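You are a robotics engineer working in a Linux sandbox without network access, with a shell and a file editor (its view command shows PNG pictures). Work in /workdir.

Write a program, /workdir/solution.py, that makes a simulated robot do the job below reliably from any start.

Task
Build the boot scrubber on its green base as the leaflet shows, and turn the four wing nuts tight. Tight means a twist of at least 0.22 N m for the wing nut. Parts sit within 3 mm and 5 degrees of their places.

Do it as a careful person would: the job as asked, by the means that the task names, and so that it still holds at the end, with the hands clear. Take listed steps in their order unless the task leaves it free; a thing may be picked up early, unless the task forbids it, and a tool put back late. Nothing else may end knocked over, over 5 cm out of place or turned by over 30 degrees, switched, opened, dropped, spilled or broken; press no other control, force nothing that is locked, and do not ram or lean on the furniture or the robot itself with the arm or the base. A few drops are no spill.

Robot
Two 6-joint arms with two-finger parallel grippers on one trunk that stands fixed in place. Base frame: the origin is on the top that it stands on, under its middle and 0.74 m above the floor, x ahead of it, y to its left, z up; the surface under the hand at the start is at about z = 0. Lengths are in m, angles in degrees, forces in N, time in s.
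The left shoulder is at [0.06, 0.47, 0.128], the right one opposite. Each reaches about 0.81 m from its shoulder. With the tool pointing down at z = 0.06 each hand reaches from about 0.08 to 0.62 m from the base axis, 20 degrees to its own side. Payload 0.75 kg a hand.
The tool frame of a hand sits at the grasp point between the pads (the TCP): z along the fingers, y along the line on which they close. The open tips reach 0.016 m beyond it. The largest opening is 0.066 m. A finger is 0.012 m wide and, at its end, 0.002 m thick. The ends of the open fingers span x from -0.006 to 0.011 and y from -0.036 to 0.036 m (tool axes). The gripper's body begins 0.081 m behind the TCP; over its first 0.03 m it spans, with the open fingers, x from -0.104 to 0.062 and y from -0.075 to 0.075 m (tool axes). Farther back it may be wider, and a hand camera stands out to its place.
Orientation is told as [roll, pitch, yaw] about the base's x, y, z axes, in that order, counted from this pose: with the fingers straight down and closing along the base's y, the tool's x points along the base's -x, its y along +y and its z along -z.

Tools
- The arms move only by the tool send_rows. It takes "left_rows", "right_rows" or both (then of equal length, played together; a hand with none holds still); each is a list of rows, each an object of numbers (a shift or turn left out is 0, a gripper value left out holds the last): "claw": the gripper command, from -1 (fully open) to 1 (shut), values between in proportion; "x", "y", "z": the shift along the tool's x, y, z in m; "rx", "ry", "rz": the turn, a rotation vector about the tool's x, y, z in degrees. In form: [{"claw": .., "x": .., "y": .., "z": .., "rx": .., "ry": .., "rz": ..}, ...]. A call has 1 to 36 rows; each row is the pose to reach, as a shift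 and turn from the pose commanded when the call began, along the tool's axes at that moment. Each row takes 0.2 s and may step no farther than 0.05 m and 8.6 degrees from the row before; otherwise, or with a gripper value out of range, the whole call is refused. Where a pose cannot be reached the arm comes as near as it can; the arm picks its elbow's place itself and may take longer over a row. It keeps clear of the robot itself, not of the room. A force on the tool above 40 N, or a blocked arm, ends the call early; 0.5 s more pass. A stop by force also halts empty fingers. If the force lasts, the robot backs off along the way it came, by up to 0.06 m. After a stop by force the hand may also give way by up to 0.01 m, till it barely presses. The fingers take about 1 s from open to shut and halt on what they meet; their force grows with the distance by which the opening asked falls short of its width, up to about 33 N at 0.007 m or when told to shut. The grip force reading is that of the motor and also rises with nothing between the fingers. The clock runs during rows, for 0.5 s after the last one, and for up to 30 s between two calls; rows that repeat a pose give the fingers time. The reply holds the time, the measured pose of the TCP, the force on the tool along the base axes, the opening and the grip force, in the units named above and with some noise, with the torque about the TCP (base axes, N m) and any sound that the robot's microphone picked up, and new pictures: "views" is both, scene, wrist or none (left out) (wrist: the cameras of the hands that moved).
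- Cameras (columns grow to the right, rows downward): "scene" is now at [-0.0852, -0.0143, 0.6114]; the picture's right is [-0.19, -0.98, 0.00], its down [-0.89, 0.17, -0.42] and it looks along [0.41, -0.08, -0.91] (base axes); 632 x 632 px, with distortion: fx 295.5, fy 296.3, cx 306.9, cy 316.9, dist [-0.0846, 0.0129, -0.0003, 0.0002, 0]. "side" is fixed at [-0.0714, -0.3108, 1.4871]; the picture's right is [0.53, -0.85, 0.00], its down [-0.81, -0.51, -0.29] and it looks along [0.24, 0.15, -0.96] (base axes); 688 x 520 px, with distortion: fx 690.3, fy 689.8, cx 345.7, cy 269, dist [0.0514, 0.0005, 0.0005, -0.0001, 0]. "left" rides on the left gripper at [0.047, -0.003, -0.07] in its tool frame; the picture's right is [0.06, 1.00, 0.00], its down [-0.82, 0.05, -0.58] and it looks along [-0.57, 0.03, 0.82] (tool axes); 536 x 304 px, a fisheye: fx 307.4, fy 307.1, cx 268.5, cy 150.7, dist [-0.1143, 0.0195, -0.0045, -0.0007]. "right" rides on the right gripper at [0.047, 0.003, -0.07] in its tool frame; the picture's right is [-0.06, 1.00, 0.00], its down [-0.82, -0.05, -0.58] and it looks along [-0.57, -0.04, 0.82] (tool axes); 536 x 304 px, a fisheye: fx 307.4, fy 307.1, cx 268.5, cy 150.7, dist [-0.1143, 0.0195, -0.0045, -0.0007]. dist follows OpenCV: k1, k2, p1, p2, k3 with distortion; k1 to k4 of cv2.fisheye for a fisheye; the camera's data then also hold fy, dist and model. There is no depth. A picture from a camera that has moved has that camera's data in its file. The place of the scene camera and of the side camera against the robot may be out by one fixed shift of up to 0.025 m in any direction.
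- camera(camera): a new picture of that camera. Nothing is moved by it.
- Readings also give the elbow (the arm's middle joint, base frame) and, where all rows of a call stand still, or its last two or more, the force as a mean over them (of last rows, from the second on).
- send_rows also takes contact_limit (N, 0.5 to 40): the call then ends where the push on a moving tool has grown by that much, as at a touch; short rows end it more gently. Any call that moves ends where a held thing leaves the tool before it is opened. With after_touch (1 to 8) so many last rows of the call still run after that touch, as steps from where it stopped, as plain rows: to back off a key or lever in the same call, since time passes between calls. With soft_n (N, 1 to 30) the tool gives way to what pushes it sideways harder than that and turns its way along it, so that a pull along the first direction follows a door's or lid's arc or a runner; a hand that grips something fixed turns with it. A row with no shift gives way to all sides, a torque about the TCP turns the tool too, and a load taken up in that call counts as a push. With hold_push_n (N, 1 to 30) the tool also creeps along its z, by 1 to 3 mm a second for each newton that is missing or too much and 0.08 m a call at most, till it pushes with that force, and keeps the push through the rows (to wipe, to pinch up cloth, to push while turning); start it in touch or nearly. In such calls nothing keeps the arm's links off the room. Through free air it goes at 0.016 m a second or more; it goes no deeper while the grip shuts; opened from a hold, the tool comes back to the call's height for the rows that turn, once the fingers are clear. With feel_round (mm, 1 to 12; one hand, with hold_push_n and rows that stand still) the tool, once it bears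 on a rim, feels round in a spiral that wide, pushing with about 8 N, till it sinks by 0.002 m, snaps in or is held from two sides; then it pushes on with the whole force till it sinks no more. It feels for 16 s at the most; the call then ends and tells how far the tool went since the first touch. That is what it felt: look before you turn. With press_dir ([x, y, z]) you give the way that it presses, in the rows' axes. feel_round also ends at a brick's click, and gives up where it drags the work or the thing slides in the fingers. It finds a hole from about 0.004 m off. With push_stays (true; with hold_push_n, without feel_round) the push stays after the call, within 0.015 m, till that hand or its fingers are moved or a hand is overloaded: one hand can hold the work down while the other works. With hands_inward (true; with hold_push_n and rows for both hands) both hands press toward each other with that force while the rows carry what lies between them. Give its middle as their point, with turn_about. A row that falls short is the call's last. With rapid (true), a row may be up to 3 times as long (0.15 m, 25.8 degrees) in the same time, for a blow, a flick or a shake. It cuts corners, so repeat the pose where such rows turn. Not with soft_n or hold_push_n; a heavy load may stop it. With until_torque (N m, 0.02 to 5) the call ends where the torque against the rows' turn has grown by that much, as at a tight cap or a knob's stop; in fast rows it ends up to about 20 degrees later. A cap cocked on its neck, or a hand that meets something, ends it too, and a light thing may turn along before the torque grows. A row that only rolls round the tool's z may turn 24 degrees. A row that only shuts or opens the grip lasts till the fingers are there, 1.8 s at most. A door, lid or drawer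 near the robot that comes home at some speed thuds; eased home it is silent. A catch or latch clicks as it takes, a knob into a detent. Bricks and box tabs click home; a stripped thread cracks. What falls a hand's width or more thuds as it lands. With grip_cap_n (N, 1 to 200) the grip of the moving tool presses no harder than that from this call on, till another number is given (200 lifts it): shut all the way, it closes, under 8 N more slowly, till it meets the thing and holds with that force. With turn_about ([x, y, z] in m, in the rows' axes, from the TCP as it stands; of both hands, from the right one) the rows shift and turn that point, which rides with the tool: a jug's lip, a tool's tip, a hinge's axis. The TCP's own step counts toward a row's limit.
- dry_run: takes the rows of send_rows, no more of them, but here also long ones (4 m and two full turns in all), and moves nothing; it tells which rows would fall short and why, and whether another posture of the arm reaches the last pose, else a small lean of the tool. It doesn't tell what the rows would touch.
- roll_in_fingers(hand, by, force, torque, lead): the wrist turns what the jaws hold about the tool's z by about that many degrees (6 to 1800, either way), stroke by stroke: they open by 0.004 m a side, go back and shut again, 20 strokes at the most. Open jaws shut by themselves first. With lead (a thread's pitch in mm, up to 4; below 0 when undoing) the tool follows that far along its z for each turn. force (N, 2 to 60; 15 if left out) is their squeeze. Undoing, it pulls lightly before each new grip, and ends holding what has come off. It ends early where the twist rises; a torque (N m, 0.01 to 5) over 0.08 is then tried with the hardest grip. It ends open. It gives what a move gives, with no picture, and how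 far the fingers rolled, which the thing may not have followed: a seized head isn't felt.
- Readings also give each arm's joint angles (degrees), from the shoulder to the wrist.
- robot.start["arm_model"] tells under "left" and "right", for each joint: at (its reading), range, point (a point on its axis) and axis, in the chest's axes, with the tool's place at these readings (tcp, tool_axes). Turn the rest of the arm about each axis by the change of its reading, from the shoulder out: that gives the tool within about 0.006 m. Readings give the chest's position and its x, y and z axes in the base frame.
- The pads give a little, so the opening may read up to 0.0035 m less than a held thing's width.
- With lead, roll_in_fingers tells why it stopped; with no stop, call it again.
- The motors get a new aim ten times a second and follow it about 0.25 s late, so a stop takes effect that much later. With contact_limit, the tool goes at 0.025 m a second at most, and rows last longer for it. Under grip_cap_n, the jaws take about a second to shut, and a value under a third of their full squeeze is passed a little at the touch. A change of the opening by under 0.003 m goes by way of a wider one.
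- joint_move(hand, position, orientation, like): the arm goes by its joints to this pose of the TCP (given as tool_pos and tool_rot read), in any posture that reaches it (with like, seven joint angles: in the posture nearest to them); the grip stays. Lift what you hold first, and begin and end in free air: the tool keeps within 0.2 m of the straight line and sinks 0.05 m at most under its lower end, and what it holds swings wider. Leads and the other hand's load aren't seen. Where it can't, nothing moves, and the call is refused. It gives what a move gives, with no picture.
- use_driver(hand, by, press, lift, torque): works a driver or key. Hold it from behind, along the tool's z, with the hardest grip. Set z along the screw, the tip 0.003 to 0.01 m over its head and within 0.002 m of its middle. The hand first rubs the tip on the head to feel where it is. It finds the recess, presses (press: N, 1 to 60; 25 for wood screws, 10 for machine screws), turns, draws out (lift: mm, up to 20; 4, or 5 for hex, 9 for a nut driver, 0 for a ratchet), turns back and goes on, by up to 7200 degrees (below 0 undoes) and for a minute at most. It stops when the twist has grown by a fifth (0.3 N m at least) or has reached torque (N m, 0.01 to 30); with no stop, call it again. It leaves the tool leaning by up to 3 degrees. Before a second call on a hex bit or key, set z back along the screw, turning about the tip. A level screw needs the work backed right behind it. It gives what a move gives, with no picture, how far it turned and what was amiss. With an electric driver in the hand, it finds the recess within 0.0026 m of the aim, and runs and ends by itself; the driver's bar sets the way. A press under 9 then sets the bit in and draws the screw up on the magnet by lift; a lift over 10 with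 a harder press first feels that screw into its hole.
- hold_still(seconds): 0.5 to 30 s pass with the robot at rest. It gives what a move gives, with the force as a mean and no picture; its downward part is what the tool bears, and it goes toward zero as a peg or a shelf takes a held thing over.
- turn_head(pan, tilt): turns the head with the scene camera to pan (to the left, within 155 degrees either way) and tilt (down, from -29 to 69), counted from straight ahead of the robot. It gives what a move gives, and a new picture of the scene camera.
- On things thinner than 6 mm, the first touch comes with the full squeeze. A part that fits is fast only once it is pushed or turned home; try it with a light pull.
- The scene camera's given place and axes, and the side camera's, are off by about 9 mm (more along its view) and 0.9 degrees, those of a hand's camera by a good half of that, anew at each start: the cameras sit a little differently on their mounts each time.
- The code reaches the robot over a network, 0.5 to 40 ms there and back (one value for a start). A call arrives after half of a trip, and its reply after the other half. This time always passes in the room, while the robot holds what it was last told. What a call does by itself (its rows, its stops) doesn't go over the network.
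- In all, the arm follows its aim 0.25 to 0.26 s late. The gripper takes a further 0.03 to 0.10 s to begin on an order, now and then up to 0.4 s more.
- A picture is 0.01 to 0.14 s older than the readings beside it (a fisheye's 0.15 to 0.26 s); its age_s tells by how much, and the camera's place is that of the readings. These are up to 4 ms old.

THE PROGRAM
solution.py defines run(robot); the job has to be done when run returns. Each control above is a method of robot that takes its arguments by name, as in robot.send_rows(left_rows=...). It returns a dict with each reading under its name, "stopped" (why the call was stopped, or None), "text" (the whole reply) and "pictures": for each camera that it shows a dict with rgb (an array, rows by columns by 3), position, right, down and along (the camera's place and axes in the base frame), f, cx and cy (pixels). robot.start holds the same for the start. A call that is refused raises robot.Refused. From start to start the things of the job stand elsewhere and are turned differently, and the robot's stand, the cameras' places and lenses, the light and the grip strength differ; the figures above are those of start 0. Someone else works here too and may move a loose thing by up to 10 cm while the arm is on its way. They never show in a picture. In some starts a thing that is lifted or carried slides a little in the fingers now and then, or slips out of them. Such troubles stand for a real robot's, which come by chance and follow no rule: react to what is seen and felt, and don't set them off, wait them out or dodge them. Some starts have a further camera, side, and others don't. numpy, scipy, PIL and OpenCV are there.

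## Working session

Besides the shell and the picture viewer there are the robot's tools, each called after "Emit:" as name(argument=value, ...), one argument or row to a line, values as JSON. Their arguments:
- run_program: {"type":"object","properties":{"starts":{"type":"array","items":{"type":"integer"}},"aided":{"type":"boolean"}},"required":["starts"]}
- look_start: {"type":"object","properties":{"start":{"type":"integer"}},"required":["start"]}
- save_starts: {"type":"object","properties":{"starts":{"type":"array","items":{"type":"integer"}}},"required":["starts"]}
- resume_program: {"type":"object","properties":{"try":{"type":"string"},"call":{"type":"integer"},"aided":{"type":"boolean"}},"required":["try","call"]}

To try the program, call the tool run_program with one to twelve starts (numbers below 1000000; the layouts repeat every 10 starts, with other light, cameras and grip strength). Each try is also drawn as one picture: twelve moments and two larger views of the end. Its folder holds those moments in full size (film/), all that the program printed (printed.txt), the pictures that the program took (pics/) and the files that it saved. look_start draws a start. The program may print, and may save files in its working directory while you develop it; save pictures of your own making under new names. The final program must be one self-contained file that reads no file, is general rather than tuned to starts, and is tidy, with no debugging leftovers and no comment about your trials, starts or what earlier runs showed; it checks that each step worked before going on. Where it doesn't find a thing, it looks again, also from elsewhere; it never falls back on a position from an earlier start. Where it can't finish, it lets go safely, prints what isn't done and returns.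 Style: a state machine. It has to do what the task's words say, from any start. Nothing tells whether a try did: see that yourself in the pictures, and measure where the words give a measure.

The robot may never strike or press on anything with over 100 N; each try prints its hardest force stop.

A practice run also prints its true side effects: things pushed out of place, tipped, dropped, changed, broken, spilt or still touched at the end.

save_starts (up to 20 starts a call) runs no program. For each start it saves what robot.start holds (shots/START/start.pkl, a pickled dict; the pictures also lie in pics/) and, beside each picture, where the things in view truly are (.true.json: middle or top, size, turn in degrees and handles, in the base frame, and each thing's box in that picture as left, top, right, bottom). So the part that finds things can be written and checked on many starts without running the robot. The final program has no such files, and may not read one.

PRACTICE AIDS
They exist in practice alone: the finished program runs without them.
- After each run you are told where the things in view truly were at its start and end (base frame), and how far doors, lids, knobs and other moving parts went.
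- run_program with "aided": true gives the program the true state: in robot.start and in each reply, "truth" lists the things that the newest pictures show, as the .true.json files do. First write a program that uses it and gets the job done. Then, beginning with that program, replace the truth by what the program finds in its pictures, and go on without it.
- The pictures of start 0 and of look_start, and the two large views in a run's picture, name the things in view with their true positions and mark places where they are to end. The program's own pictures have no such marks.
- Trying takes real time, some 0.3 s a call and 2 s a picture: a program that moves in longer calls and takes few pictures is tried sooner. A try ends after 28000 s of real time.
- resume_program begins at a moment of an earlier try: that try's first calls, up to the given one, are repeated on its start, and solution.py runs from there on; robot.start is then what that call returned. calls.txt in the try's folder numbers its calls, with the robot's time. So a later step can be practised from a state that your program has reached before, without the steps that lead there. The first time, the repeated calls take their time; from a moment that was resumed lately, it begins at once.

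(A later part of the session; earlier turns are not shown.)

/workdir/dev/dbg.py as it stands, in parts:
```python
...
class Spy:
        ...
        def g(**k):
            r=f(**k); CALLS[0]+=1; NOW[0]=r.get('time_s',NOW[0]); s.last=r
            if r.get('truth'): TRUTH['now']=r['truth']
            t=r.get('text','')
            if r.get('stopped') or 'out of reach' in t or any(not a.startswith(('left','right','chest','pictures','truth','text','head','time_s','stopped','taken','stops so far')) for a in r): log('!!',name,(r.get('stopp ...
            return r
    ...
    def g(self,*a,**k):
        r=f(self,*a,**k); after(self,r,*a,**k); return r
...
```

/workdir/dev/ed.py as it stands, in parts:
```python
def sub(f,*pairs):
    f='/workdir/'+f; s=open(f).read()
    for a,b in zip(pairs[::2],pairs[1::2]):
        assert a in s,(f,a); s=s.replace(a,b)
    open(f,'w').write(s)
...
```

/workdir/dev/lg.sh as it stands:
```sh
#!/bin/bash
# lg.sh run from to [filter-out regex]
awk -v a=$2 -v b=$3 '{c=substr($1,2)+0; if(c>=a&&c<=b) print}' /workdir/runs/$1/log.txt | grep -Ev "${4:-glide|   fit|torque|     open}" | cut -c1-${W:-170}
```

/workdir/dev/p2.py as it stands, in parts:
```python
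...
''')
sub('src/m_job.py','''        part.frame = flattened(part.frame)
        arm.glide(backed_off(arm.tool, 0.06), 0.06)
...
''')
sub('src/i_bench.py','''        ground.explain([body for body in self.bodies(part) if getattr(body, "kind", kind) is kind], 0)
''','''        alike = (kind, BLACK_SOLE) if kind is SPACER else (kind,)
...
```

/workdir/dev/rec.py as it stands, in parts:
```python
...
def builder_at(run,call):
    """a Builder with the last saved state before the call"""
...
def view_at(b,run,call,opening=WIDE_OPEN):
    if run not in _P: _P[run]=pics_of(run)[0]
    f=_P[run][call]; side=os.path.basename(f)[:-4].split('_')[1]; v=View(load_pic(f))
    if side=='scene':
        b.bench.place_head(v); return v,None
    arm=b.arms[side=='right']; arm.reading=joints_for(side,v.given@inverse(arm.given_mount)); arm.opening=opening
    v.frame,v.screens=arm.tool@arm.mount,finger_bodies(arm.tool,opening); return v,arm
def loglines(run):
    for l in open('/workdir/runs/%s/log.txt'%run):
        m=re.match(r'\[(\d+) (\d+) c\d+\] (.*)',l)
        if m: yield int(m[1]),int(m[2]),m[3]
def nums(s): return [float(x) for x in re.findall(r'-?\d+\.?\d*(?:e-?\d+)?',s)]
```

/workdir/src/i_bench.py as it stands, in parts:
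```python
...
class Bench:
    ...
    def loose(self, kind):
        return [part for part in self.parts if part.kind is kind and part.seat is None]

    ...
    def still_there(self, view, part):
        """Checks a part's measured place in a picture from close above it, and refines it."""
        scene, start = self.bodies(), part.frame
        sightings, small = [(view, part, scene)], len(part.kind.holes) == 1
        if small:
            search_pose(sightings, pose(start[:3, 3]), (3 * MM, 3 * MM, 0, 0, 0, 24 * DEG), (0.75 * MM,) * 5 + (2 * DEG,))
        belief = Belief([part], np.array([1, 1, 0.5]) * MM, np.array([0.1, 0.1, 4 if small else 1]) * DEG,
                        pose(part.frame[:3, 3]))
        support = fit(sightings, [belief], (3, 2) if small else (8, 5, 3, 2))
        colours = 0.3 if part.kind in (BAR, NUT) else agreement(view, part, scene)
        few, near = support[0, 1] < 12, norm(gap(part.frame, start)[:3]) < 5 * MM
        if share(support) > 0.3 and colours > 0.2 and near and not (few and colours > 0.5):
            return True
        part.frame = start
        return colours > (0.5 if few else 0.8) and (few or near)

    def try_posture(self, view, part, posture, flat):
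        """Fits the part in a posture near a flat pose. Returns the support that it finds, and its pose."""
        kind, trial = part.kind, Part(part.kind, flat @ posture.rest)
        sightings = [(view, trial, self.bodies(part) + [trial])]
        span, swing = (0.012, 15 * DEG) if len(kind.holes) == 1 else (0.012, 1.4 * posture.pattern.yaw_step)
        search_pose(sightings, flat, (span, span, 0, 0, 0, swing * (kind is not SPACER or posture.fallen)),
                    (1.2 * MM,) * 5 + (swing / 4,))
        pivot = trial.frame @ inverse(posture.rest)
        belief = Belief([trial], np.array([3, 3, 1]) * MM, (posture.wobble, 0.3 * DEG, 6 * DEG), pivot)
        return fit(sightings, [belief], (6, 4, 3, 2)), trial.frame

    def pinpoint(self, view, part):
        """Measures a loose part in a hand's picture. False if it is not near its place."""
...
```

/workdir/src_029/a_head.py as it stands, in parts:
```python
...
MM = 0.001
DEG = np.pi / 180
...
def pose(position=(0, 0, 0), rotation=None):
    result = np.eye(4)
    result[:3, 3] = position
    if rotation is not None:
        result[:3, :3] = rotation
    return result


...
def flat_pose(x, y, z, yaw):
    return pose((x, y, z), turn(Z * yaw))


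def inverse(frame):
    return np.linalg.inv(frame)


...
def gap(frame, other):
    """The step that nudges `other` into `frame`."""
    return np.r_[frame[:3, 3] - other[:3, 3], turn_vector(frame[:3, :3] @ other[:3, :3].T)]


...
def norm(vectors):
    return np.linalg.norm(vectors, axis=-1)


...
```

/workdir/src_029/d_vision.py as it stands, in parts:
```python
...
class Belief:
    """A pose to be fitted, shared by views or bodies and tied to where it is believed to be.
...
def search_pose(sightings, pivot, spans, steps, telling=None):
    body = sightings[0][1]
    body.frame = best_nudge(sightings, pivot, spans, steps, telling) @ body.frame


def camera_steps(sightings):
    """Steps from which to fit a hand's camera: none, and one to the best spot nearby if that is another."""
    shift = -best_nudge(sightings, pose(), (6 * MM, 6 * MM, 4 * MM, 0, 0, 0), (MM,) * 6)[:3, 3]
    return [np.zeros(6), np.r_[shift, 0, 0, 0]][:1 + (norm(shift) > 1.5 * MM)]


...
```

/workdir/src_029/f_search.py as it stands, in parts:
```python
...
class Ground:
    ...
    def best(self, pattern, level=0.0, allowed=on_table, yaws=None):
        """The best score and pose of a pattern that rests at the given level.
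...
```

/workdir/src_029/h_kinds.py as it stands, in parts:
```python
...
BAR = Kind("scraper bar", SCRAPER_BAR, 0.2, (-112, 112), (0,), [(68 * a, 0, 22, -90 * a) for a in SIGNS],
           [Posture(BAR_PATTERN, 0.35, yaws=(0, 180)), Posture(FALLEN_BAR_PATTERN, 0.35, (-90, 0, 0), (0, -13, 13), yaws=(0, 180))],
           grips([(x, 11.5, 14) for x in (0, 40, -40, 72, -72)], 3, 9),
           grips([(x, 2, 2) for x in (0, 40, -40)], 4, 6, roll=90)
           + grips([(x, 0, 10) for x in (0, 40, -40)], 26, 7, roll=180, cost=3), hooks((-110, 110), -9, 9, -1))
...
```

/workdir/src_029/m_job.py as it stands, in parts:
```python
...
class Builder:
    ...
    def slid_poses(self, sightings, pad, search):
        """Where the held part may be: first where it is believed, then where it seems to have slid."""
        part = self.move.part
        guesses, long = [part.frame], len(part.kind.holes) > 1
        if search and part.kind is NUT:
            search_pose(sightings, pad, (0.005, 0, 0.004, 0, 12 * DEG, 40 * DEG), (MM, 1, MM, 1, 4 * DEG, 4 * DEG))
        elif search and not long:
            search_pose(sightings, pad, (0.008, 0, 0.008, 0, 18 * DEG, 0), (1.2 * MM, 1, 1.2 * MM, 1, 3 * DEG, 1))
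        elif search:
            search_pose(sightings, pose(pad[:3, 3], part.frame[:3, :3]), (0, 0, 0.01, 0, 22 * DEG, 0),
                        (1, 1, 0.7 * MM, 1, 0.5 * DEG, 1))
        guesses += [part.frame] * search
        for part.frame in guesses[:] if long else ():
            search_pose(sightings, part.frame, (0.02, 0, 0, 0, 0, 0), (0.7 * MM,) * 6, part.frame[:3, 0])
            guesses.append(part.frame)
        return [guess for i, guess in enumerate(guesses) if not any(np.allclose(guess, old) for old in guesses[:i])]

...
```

```bash
cd /workdir/dev; ls ../runs/029_start81/d2[6-9]*measure* ../runs/029_start81/d3[01]*measure* | xargs -n1 basename | tr '\n' ' '; grep -E "^\[(279|285|289) " ../runs/029_start81/log.txt | grep measure | cut -c1-250; python3 - <<'E'
import cv2,glob,numpy as np
fs=[sorted(glob.glob('/workdir/runs/029_start81/d%d_*measure*'%c))[0] for c in (279,289)]
cv2.imwrite('/workdir/v/a.jpg',np.vstack([cv2.imread(f) for f in fs]))
E
```

```text
d260_0_measure_held.jpg d260_1_measure_held.jpg d260_8_measure_held.jpg d260_9_measure_held.jpg d268_3_measure_held.jpg d268_4_measure_held.jpg d272_7_measure_held.jpg d275_0_measure_held.jpg d275_1_measure_held.jpg d275_2_measure_held.jpg d275_3_measure_held.jpg d279_6_measure_held.jpg d279_7_measure_held.jpg d279_8_measure_held.jpg d279_9_measure_held.jpg d285_1_measure_held.jpg d289_3_measure_held.jpg d292_0_measure_held.jpg d292_1_measure_held.jpg d292_2_measure_held.jpg d292_5_measure_held.jpg d292_6_measure_held.jpg d292_7_measure_held.jpg d292_8_measure_held.jpg d292_9_measure_held.jpg d296_4_measure_held.jpg d296_5_measure_held.jpg d296_6_measure_held.jpg d296_7_measure_held.jpg d302_0_measure_held.jpg d302_1_measure_held.jpg d306_4_measure_held.jpg d306_5_measure_held.jpg d309_0_measure_held.jpg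 d309_7_measure_held.jpg d309_8_measure_held.jpg d309_9_measure_held.jpg d313_2_measure_held.jpg d313_3_measure_held.jpg d313_4_measure_held.jpg d313_5_measure_held.jpg d319_8_measure_held.jpg [279 584 c56]    fit d279_6_measure_held.jpg 128/145 63/163 15/20 0/7 31/31 0/0 0/18 47/107 118/132 25/26 31/39 23/25 26/32 96/101 | 2.1 0.1 1.0 -0.1 0.3 0.2 | 0.1 0.6 -0.0 0.4 -0.6 -0.0 | -0.1 -0.0 0.1 0.0 0.0 0.0
[279 584 c56]    fit d279_7_measure_held.jpg 128/145 62/163 16/20 0/7 31/31 0/0 0/18 45/107 118/132 25/26 31/39 23/25 26/32 96/101 | 2.1 0.1 1.0 -0.1 0.3 0.2 | 0.1 0.6 -0.0 0.4 -0.6 -0.0 | -0.1 -0.0 0.1 0.0 0.0 0.0
[279 584 c56]    fit d279_8_measure_held.jpg 126/144 65/164 15/20 0/7 31/31 0/0 0/18 47/107 118/132 25/26 32/39 23/25 26/32 96/101 | 2.1 0.1 1.0 -0.1 0.3 0.2 | 0.1 0.6 -0.0 0.4 -0.1 -0.0 | -0.1 -0.0 0.1 0.0 0.0 0.0
[279 584 c57]    fit d279_9_measure_held.jpg 125/143 66/164 15/20 0/7 31/31 0/0 0/18 47/107 119/132 25/26 32/39 23/25 26/32 96/101 | 2.1 0.1 1.0 -0.1 0.3 0.2 | 0.0 0.6 -0.0 0.4 -0.1 -0.0 | -0.1 -0.0 0.1 0.0 0.0 0.0
[285 593 c58]    fit d285_1_measure_held.jpg 119/133 65/137 15/19 0/6 13/35 0/0 5/19 48/112 114/124 24/26 34/39 23/25 27/32 95/100 | 0.6 -0.1 0.7 -0.0 0.0 0.1 | 0.1 0.6 -0.1 0.5 -2.6 -0.1 | -0.1 -0.0 0.1 0.0 0.0 0.0
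[289 604 c59]    fit d289_3_measure_held.jpg 112/126 72/137 19/20 1/9 9/32 0/0 5/9 39/111 114/123 24/26 32/39 23/25 25/31 94/100 | 0.6 -0.3 1.0 -0.0 0.0 0.1 | 0.2 0.6 -0.1 0.4 -2.1 0.1 | -0.1 -0.0 0.1 0.0 0.0 0.0
```

View /workdir/v/a.jpg

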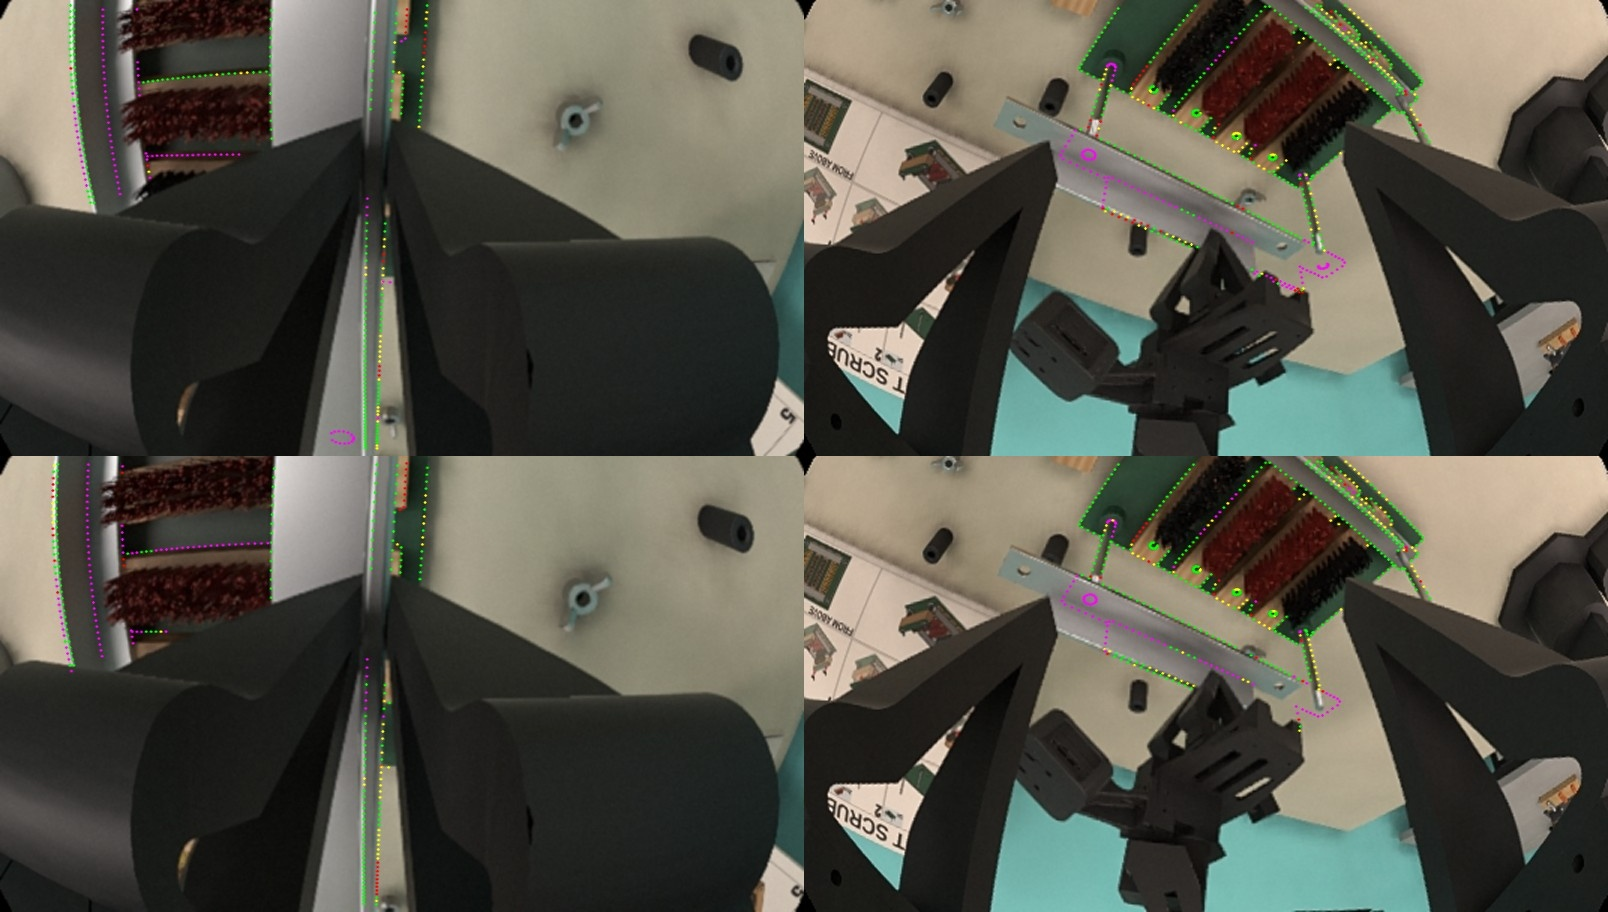

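```bash
cd /workdir/dev; W=220 ./lg.sh 029_start81 232 256 "agree|glide" | head -50; python3 - <<'E'
import cv2,glob,numpy as np
fs=sorted(glob.glob('/workdir/runs/029_start81/d24[0-9]_*'))
print([f.split('/')[-1] for f in fs])
E
```

```text
[232 495 c41]    fit d232_7_register.jpg 147/155 3/3 5/11 7/7 24/26 | -0.4 -1.6 -0.7 -0.3 0.1 0.0
[232 495 c41]    fit d232_8_register.jpg 147/155 3/3 5/11 7/7 24/26 | -0.4 -1.6 -0.7 -0.3 0.1 0.0
[232 495 c42]    fit d232_9_measure_held.jpg 127/164 76/125 34/35 12/29 35/51 0/0 19/20 149/155 3/3 5/11 7/7 24/26 | 0.3 -0.2 0.5 0.0 0.1 0.1 | -0.0 -0.1 -0.3 -0.0 -0.3 0.2 | -0.1 0.0 -0.2 0.0 0.0 -0.0
[232 495 c42]   held 0.70 True from target [-0.3  0.1 94.  -0.4 -0.  -0.2] in hand [-1.8 -0.1  0.2  0.  -0.6  0.2]
[232 495 c42]   on_pegs True
[232 495 c42] == lower
[236 504 c42]    fit d236_0_register.jpg 108/117 4/5 5/7 2/3 13/15 | -0.4 -1.5 -0.8 -0.4 0.1 0.0
[236 504 c42]    fit d236_1_register.jpg 108/117 4/5 5/7 2/3 13/15 | -0.4 -1.5 -0.8 -0.4 0.1 0.0
[236 504 c42]    fit d236_2_measure_held.jpg 123/162 49/98 32/32 46/46 2/63 1/1 5/5 106/118 4/5 5/7 2/3 13/15 | -0.3 -0.8 0.8 -0.0 -0.0 0.1 | -0.1 -0.1 0.9 -0.0 -0.4 0.3 | -0.1 -0.0 -0.1 0.0 0.0 -0.0
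[236 504 c42]   held 0.65 True from target [-0.3 -0.7 -1.3 -0.7 -0.1 -0.3] in hand [-1.6 -0.1  1.1  0.  -1.1  0.3]
[237 505 c42]      open l 17.0 -> 17.1
[237 505 c42] == verify
[240 510 c43]    fit d240_3_register.jpg 80/89 22/26 36/71 0/0 57/66 | 0.6 0.3 -0.4 0.1 0.0 0.0
[240 510 c43]    fit d240_4_register.jpg 80/89 21/26 36/71 0/0 57/66 | 0.6 0.3 -0.3 0.1 0.0 0.0
[240 510 c43]    fit d240_5_register.jpg 151/159 4/5 6/7 2/3 12/15 | -0.3 -1.6 -0.7 -0.4 0.1 0.0
[240 510 c43]    fit d240_6_register.jpg 151/159 4/5 6/7 2/3 12/15 | -0.3 -1.6 -0.7 -0.4 0.1 0.0
[240 510 c43]    fit d240_7_verify.jpg 96/100 57/117 81/90 24/26 37/72 0/0 58/67 147/160 4/5 6/7 2/3 11/14 | -0.3 0.4 -0.9 0.4 0.2 -0.3 | 0.2 0.1 0.0 0.0 -0.0 -0.0 | -0.1 -0.1 -0.1 0.0 0.0 -0.0
[240 510 c43] == count_in
[240 510 c43] == choose
[240 510 c43] == inspect left scraper bar seat 1 tilt 0 at [393. 456.   0.] 89 to [334. 101.]
[242 517 c44]   go_and_see l True
[243 517 c44]    fit d243_8_try_posture.jpg 142/335 | -0.6 0.1 0.2 -0.1 0.0 -0.2
[243 517 c44]    fit d243_9_try_posture.jpg 57/307 | -0.2 -0.3 -0.1 -0.0 -0.0 -0.0
[243 517 c44]   pinpoint True [400.5 466.8   0.2] 88.1
[243 517 c45] == grasp left scraper bar seat 1 tilt 0 at [401. 467.   0.] 88 to [334. 101.]
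[245 523 c45]    fit d245_0_still_there.jpg 81/172 | 0.5 -0.0 0.0 0.0 0.0 0.1
[245 523 c45]   still_there True
[249 530 c45]      open l 0.0 -> 3.2
[250 533 c45] == bring
[254 548 c45]   go_and_see r True
[254 548 c45] == align
[256 548 c45]    fit d256_1_register.jpg 125/138 24/26 32/38 21/24 25/31 99/106 | 0.4 0.0 -0.0 0.0 0.1 0.1
[256 548 c46]    fit d256_2_measure_held.jpg 134/162 75/163 16/18 0/2 13/30 0/0 5/20 57/101 126/138 24/26 32/38 21/24 25/31 100/106 | 0.4 0.4 0.5 -0.0 0.1 0.1 | 0.1 0.6 -1.1 0.2 -0.3 -0.1 | -0.1 -0.0 0.1 0.0 0.0 -0.0
[256 548 c46]    fit d256_3_measure_held.jpg 133/161 77/162 18/19 1/2 28/30 0/0 1/19 56/101 126/138 24/26 31/38 21/24 25/31 100/106 | 1.6 0.4 0.6 -0.0 0.3 0.2 | -0.1 0.6 -1.2 0.3 -0.7 -0.1 | -0.1 -0.0 0.1 0.0 0.0 -0.0
[256 548 c47]    fit d256_4_measure_held.jpg 97/158 72/162 18/18 1/2 14/30 0/0 5/20 58/101 125/138 24/26 31/38 21/24 25/31 101/106 | 0.4 0.4 0.7 -0.0 0.1 0.1 | 0.1 0.4 -0.9 -0.1 0.1 0.6 | -0.1 -0.0 0.1 0.0 0.0 -0.0
[256 548 c47]    fit d256_5_measure_held.jpg 99/151 53/159 19/19 1/2 28/30 0/0 1/19 56/101 125/138 24/26 31/38 21/24 25/31 99/106 | 1.7 0.3 0.6 -0.1 0.3 0.2 | 0.0 0.4 -1.3 -0.0 -1.7 0.5 | -0.1 -0.0 0.1 0.0 0.0 -0.0
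[256 548 c47]   held 0.64 True from target [  0.9   1.4 142.7   0.    0.2  -0.1] in hand [-0.3 -0.5 -2.6  0.2  0.3 -0.1]
['d240_3_register.jpg', 'd240_4_register.jpg', 'd240_5_register.jpg', 'd240_6_register.jpg', 'd240_7_verify.jpg', 'd243_8_try_posture.jpg', 'd243_9_try_posture.jpg', 'd245_0_still_there.jpg']
```

```bash
cd /workdir/dev; python3 - <<'E'
import cv2,glob,numpy as np
fs=['/workdir/runs/029_start81/'+f for f in ('d243_8_try_posture.jpg','d245_0_still_there.jpg')]
cv2.imwrite('/workdir/v/a.jpg',np.hstack([cv2.imread(f) for f in fs]))
E
cat ../src/f_search.py | sed -n 1,135p
```

```text
# ---------------------------------------------------------------- finding things by their colours

REWARDS = np.zeros((12, 12), np.float32)
REWARDS[:, TABLE] = -1
REWARDS[np.diag_indices(12)] = 1
REWARDS[TABLE] = np.where(np.arange(12) == TABLE, 0, -1)
REWARDS[TABLE, CLUTTER] = REWARDS[CLUTTER] = 0
REWARDS[STEEL, (PAPER, GREEN)] = 0.5
REWARDS[BLADE, (TABLE, PAPER, STEEL)] = (0, 0.7, 1)
REWARDS[RIDGE, (STEEL, PAPER, GREEN, BLACK)] = (1, 0.5, 0.5, 0.4)
REWARDS[PAPER, STEEL] = -1


class Pattern:
    """Points inside a shape, level by level, with the material that a camera should see there."""

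    def __init__(self, slices, spacing, period=2 * np.pi):
        """A slice is (material, share of the score, x span, y span, z), in mm."""
        self.groups = []
        for material, share, xs, ys, z in slices:
            axes = [np.linspace(*span, max(2, round(abs(span[1] - span[0]) / spacing) + 1)) for span in (xs, ys)]
            points = np.array(list(itertools.product(*axes))) * MM
            self.groups.append((material, share / len(points), points, z * MM))
        self.anchor = self.groups[0][2].mean(0)
        radius = max(norm(points).max() for _, _, points, _ in self.groups)
        self.yaw_step, self.period = min(5 * MM / radius, 20 * DEG), period


class Ground:
    """The pictures' labels laid out flat over a patch of the table, at any height."""

    def __init__(self, views, centre=(0.375, 0.0), half=(0.5, 0.9), cell=4 * MM):
        self.views, self.cell, self.labels = views, cell, [view.labels.copy() for view in views]
        self.corner = np.asarray(centre, float)[:2] - half
        self.shape = tuple(np.round(2 * np.broadcast_to(half, 2) / cell).astype(int))
        self.cells = self.corner + cell * np.indices(self.shape).reshape(2, -1).T
        self.pixels = {}
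        for view, labels in zip(views, self.labels):
            labels[view.silhouette(view.screens, 4)] = CLUTTER

    def explain(self, bodies, grow=2):
        """Takes known things out of the search."""
        for view, labels in zip(self.views, self.labels):
            labels[view.silhouette(bodies, grow)] = CLUTTER

    def crop_to_table(self):
        """Takes the wall and the floor out of the search."""
        for view, labels in zip(self.views, self.labels):
            _, patches, stats, _ = cv2.connectedComponentsWithStats(
                cv2.erode((labels == TABLE).astype(np.uint8), np.ones((3, 3), np.uint8)))
            pixels = np.argwhere((stats[:, cv2.CC_STAT_AREA] > 1500)[patches] & (patches > 0))[:, ::-1]
            inside = np.zeros_like(labels)
            if len(pixels):
                cv2.fillConvexPoly(inside, cv2.convexHull(pixels.astype(np.int32)), 1)
            labels[cv2.erode(inside, np.ones((5, 5), np.uint8)) == 0] = CLUTTER

    def layer(self, height):
        height = round(height, 3)
        if height not in self.pixels:
            points = np.c_[self.cells, np.full(len(self.cells), height)]
            index, best, first = np.full(len(points), -1, np.int32), np.full(len(points), 0.4), 0
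            for view in self.views:
                pixels, central = view.project(points), unit(points - view.eye) @ view.frame[:3, 2]
                better = view.shows(pixels) & (central > best)
                index[better] = first + np.round(pixels[better]) @ (1, view.rgb.shape[1])
                best[better], first = central[better], first + view.labels.size
            self.pixels[height] = index
        return np.concatenate([labels.ravel() for labels in self.labels] + [[CLUTTER]])[self.pixels[height]]

    def hides(self, point):
        """Whether the pictures cannot show what lies at the point."""
        return self.layer(8 * MM)[norm(self.cells - point[:2]).argmin()] == CLUTTER

    def best(self, pattern, level=0.0, allowed=on_table, yaws=None):
        """The best score and pose of a pattern that rests at the given level.

        The middle of the pattern's first slice has to lie on its own colour, at an allowed place."""
        rewards = [REWARDS[material][self.layer(level + z)] * share for material, share, _, z in pattern.groups]
        anchor = pattern.anchor
        seeds = np.flatnonzero((rewards[0] > 0) & allowed(self.cells))
        seeds = seeds[::len(seeds) // 1500 + 1]
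        if yaws is None:
            yaws = np.arange(0, pattern.period, pattern.yaw_step)
        best = (-1.0, None)
        for yaw in yaws if len(seeds) else ():
            spin = turn(Z * yaw)[:2, :2]
            score = 0
            for reward, (_, _, points, _) in zip(rewards, pattern.groups):
                steps = np.round((points - anchor) @ spin.T / self.cell).astype(int) @ (self.shape[1], 1)
                score = score + reward.take(seeds[:, None] + steps, mode="clip").sum(1)
            if score.max() > best[0]:
                middle = self.cells[seeds[score > score.max() - 0.01]]
                middle = middle[norm(middle - self.cells[seeds[score.argmax()]]) < 15 * MM].mean(0)
                best = (score.max(), flat_pose(*(middle - spin @ anchor), level, yaw))
        return best


def agreement(view, body, scene):
    """How well the picture's colours suit the body where it should show: from -1 to 1."""
    pixels = np.argwhere(view.silhouette([body]) & ~view.silhouette(view.screens, 3))[:, ::-1]
    pixels = pixels[::len(pixels) // 700 + 1]
    pixels = pixels[view.shows(pixels)]
    if len(pixels) < 10:
        return 0.0
    rays = view.rays(pixels)
    depth, material = cast([body], view.eye, rays)
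    visible = np.isfinite(depth) & (depth <= cast(scene, view.eye, rays)[0])
    return REWARDS[material, view.labels[pixels[:, 1], pixels[:, 0]]][visible].sum() / (visible.sum() + 1)


def skin(solids, count, random):
    """Points spread evenly over the outside of a shape, with their normals and materials."""
    solids = [solid for solid in solids if solid.material not in (HOLE, RIDGE)]
    corners = Body(solids, pose()).corners()
    points = random.uniform(corners.min(0) - MM, corners.max(0) + MM, (60 * count, 3))
    distances = np.array([solid.distance(points) for solid in solids])
    chosen = np.flatnonzero(abs(distances.min(0) - 0.5 * MM) < 0.5 * MM)[:count]
    owners = [solids[index] for index in distances.argmin(0)[chosen]]
    normals = [solid.planes[(solid.planes @ np.r_[point, 1]).argmax(), :3] for solid, point in zip(owners, points[chosen])]
    return points[chosen], np.array(normals), np.array([solid.material for solid in owners])


class Traces:
    """What pictures from several sides show that the known things do not explain."""

    def __init__(self, views, scene):
        self.views, self.depths, self.gains, self.random = views, [], [], np.random.default_rng(0)
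        matches = np.maximum(REWARDS, np.eye(12, dtype=np.float32))
        for view in views:
            pixels = np.indices(view.labels.shape)[::-1].reshape(2, -1).T
            depth, expected = cast(scene + view.screens, view.eye, view.rays(pixels))
            fitting, explained = matches[:, view.labels.ravel()], matches[expected, view.labels.ravel()]
            gains = fitting - explained + 0.25 * (1 - fitting) * (1 - explained)
            self.gains.append(gains * ((expected != CLUTTER) & view.shows(pixels)))
            self.depths.append(depth)
```

View /workdir/v/a.jpg

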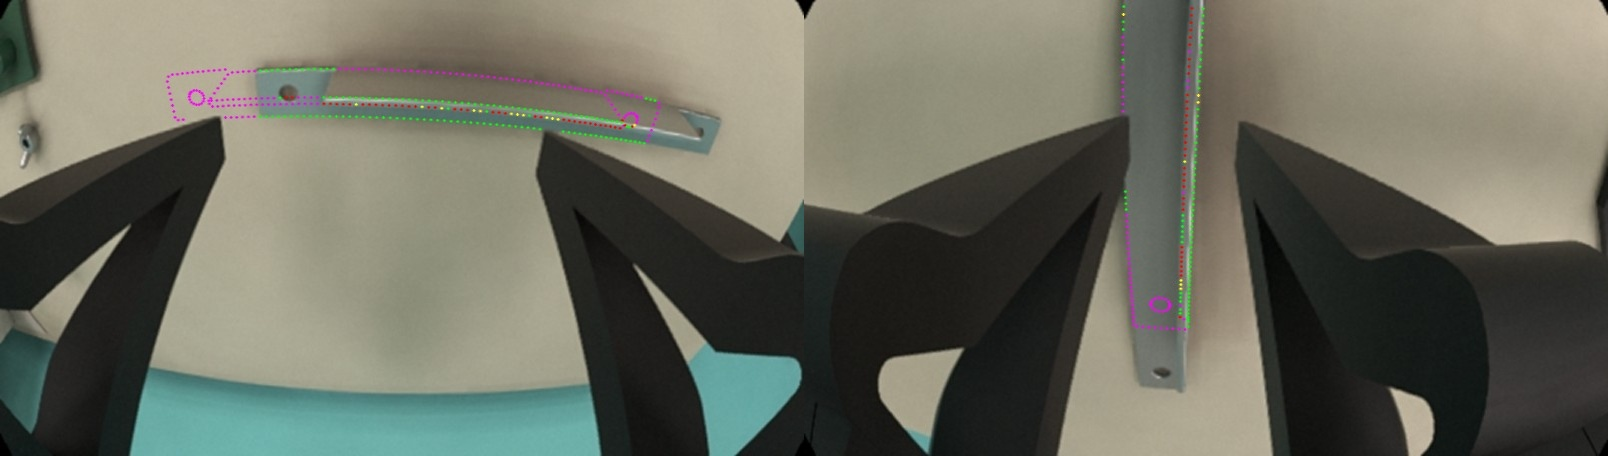

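```bash
cd /workdir/dev; python3 - <<'E'
from ed import *
sub('src/d_vision.py','''def camera_steps(sightings):''','''def search_along(sightings, span):
    """Slides a long body along itself to where its ends and holes show best."""
    frame = sightings[0][1].frame
    search_pose(sightings, frame, (span, 0, 0, 0, 0, 0), (0.7 * MM,) * 6, frame[:3, 0])


def camera_steps(sightings):''')
sub('src/m_job.py','''            search_pose(sightings, part.frame, (0.02, 0, 0, 0, 0, 0), (0.7 * MM,) * 6, part.frame[:3, 0])
''','''            search_along(sightings, 0.02)
''')
sub('src/i_bench.py','''        pivot = trial.frame @ inverse(posture.rest)
''','''        if kind is BAR:
            search_along(sightings, 0.06)
        pivot = trial.frame @ inverse(posture.rest)
''','''        belief = Belief([part], np.array([1, 1, 0.5]) * MM''','''        elif part.kind is BAR:
            search_along(sightings, 0.06)
        belief = Belief([part], np.array([1, 1, 0.5]) * MM''')
E
cat > t72.py <<'E'
from rec import *
for d in sorted(glob.glob('/workdir/runs/02[289]_start*')):
    run=os.path.basename(d); out=[]; want=None; L=list(loglines(run))
    for i,(c,t,s) in enumerate(L):
        if s.startswith('== inspect'): want=nums(s.split(' at ')[1])[:3+1] if 'scraper' in s else None
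        if want and s.startswith('  pinpoint True'):
            b=builder_at(run,c); v,arm=view_at(b,run,c); parts=b.bench.loose(BAR)
            if not parts: continue
            p=min(parts,key=lambda p:norm(p.frame[:2,3]*1e3-want[:2])); p.frame=flat_pose(*np.array(want[:2])*MM,0,want[3]*DEG); r=b.bench.pinpoint(v,p)
            n=nums(s); old=flat_pose(*np.array(n[:2])*MM,0,n[3]*DEG); g=gap(inverse(old)@p.frame,pose())
            out.append('%d pin %s %.1f %.1f %.0f'%(c,'' if r else 'FAIL',g[0]*1e3,g[1]*1e3,g[5]/DEG))
            nxt=[(c2,s2) for c2,_,s2 in L[i+1:i+12] if s2.startswith('  still_there')]
            if nxt:
                v,arm=view_at(b,run,nxt[0][0],0.021); f=p.frame; r=b.bench.still_there(v,p); g=gap(inverse(f)@p.frame,pose())
                out[-1]+=' st %s%s %.1f'%('' if r else 'FAIL','' if 'True' in nxt[0][1] else '(wasF)',g[0]*1e3)
    print(run[-2:],' | '.join(out),flush=True)
E
time python3 t72.py
```

```text
50 
51 217 pin  -0.3 -0.5 -0 st  0.1 | 250 pin  -0.2 -0.5 -0 st  1.5
52 261 pin  0.3 0.3 -0 st  -0.3 | 321 pin  -0.4 0.1 -0 st  -0.2
53 204 pin  -0.2 1.3 -0 st  -1.5 | 263 pin  -0.2 1.4 -0 st  1.7
54 321 pin  0.5 0.5 -0 st  0.1 | 359 pin  -0.7 -0.2 -0 st  -3.4 | 486 pin  0.8 0.3 -0 st  1.2 | 614 pin  0.2 0.6 0 st  -4.5
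55 206 pin  0.0 0.4 -0 st  -0.4 | 243 pin  -0.0 -0.5 -0 st  0.1
56 202 pin  0.8 0.2 0 st FAIL -0.0 | 301 pin  -0.7 -0.4 0 st  0.9 | 336 pin  -0.4 1.0 -0 st  -1.5
57 201 pin  -0.6 0.7 0 st  -1.7
58 
59 208 pin  -0.7 0.7 -0 st  1.4 | 250 pin  -0.8 0.6 -0 st  0.3
70 242 pin  -0.7 1.1 -0 st  2.8 | 262 pin  0.1 0.4 0 st  -1.5 | 302 pin  0.3 1.2 -0 st  -0.0 | 320 pin  0.1 0.4 -0 st  -0.8
71 220 pin  0.6 -0.1 -0 st  -0.4 | 255 pin  0.6 0.0 0 st  0.0
72 271 pin  -2.0 -0.3 -0 st  1.6 | 309 pin  1.5 0.9 0 st  -1.8
73 227 pin  0.6 0.4 -0 st  -0.7 | 267 pin  0.6 0.4 0 st  0.3
74 207 pin  -0.4 0.9 0 st  2.7 | 248 pin  -0.1 0.1 -0 st  1.1 | 272 pin  -0.0 1.0 -0 st  -0.2
75 208 pin  0.5 0.4 0 st  -1.8 | 242 pin  -0.5 -0.3 -0 st  1.1
76 214 pin  1.7 -2.2 -0 st  2.1 | 252 pin  1.4 -0.8 -0 st  -0.9
77 200 pin  -0.0 -0.5 -0 st  0.2 | 302 pin  0.5 0.3 -0 st  0.2
78 254 pin  -0.0 1.5 0 st  0.9 | 274 pin  -0.5 -0.6 -0 st  1.6 | 313 pin  -0.5 0.6 -0 st  -0.8 | 331 pin  0.1 0.6 -0 st  0.9
79 227 pin  -0.1 -1.0 180 st  -0.2 | 245 pin  0.1 1.7 -1 st  -0.2 | 279 pin  -0.0 0.9 -0 st  -1.1
80 244 pin  0.5 -0.0 0 st  -0.4 | 263 pin  0.6 0.1 0 st  1.1 | 299 pin  0.8 0.6 -0 st  -1.4 | 318 pin  0.5 0.1 0 st  0.9
81 209 pin  0.2 -0.0 -0 st  -0.8 | 243 pin  50.5 0.6 0 st  0.4 | 343 pin  -0.1 -0.0 -0 st  0.9
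82 248 pin  -1.2 -0.7 0 st  1.4 | 288 pin  -1.4 -0.6 0 st  -0.1
83 198 pin  0.1 0.4 -0 st  -0.3 | 235 pin  0.2 0.5 -0 st  0.3
84 204 pin  0.3 -1.1 -0 st  0.7 | 238 pin  -1.2 -0.5 -0 st  -3.0
85 209 pin  -0.2 0.2 -0 st  -1.1 | 246 pin  0.5 0.1 0 st  -0.1
86 215 pin  -0.8 1.0 -0 st FAIL 0.0 | 251 pin  -0.2 -0.0 -0 st  -0.5
87 195 pin  -0.1 -0.6 -0 st  0.1 | 283 pin  0.5 0.3 -0 st  -1.6 | 316 pin  -0.1 -0.6 -0 st  1.2
88 266 pin  0.2 0.6 -0 st  0.5 | 285 pin  0.2 -0.5 0 st  0.8 | 355 pin  -0.2 0.4 0 st  1.1 | 389 pin  -0.6 0.2 0 st  -3.8 | 406 pin  -0.3 0.4 0 st  1.0
89 220 pin  0.1 0.9 0 st  -0.0 | 256 pin  -1.2 0.4 0 st  -0.4
90 287 pin  -0.3 -0.8 -0 st  -1.7 | 307 pin  -0.1 0.2 0 st  -1.5 | 347 pin  -0.2 -0.5 -0 st  -0.9 | 367 pin  -0.2 0.3 -0 st  -0.5
91 199 pin  0.5 -0.1 -0 st  -0.1 | 236 pin  0.4 0.0 -0 st  -0.4
real	0m46.760s
user	0m46.526s
sys	0m2.573s
```

```bash
cd /workdir; wc -l src/*; cat dev/ed.py; diff -r src src_029
```

```text
    84 src/a_head.py
    51 src/b_kinematics.py
   121 src/c_solids.py
   304 src/d_vision.py
    65 src/e_parts.py
   209 src/f_search.py
   195 src/g_arm.py
   133 src/h_kinds.py
   225 src/i_bench.py
   345 src/j_cell.py
   167 src/k_plan.py
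   613 src/m_job.py
  2512 total
def sub(f,*pairs):
    f='/workdir/'+f; s=open(f).read()
    for a,b in zip(pairs[::2],pairs[1::2]):
        assert a in s,(f,a); s=s.replace(a,b)
    open(f,'w').write(s)
def between(f,a,b,new):
    f='/workdir/'+f; s=open(f).read(); i=s.index(a); j=s.index(b,i+1) if b else len(s); open(f,'w').write(s[:i]+new+s[j:])
diff -r src/d_vision.py src_029/d_vision.py
271,276d270
< def search_along(sightings, span):
<     """Slides a long body along itself to where its ends and holes show best."""
<     frame = sightings[0][1].frame
<     search_pose(sightings, frame, (span, 0, 0, 0, 0, 0), (0.7 * MM,) * 6, frame[:3, 0])
< 
< 
diff -r src/i_bench.py src_029/i_bench.py
134,135d133
<         elif part.kind is BAR:
<             search_along(sightings, 0.06)
153,154d150
<         if kind is BAR:
<             search_along(sightings, 0.06)
diff -r src/m_job.py src_029/m_job.py
302c302
<             search_along(sightings, 0.02)
---
>             search_pose(sightings, part.frame, (0.02, 0, 0, 0, 0, 0), (0.7 * MM,) * 6, part.frame[:3, 0])
```

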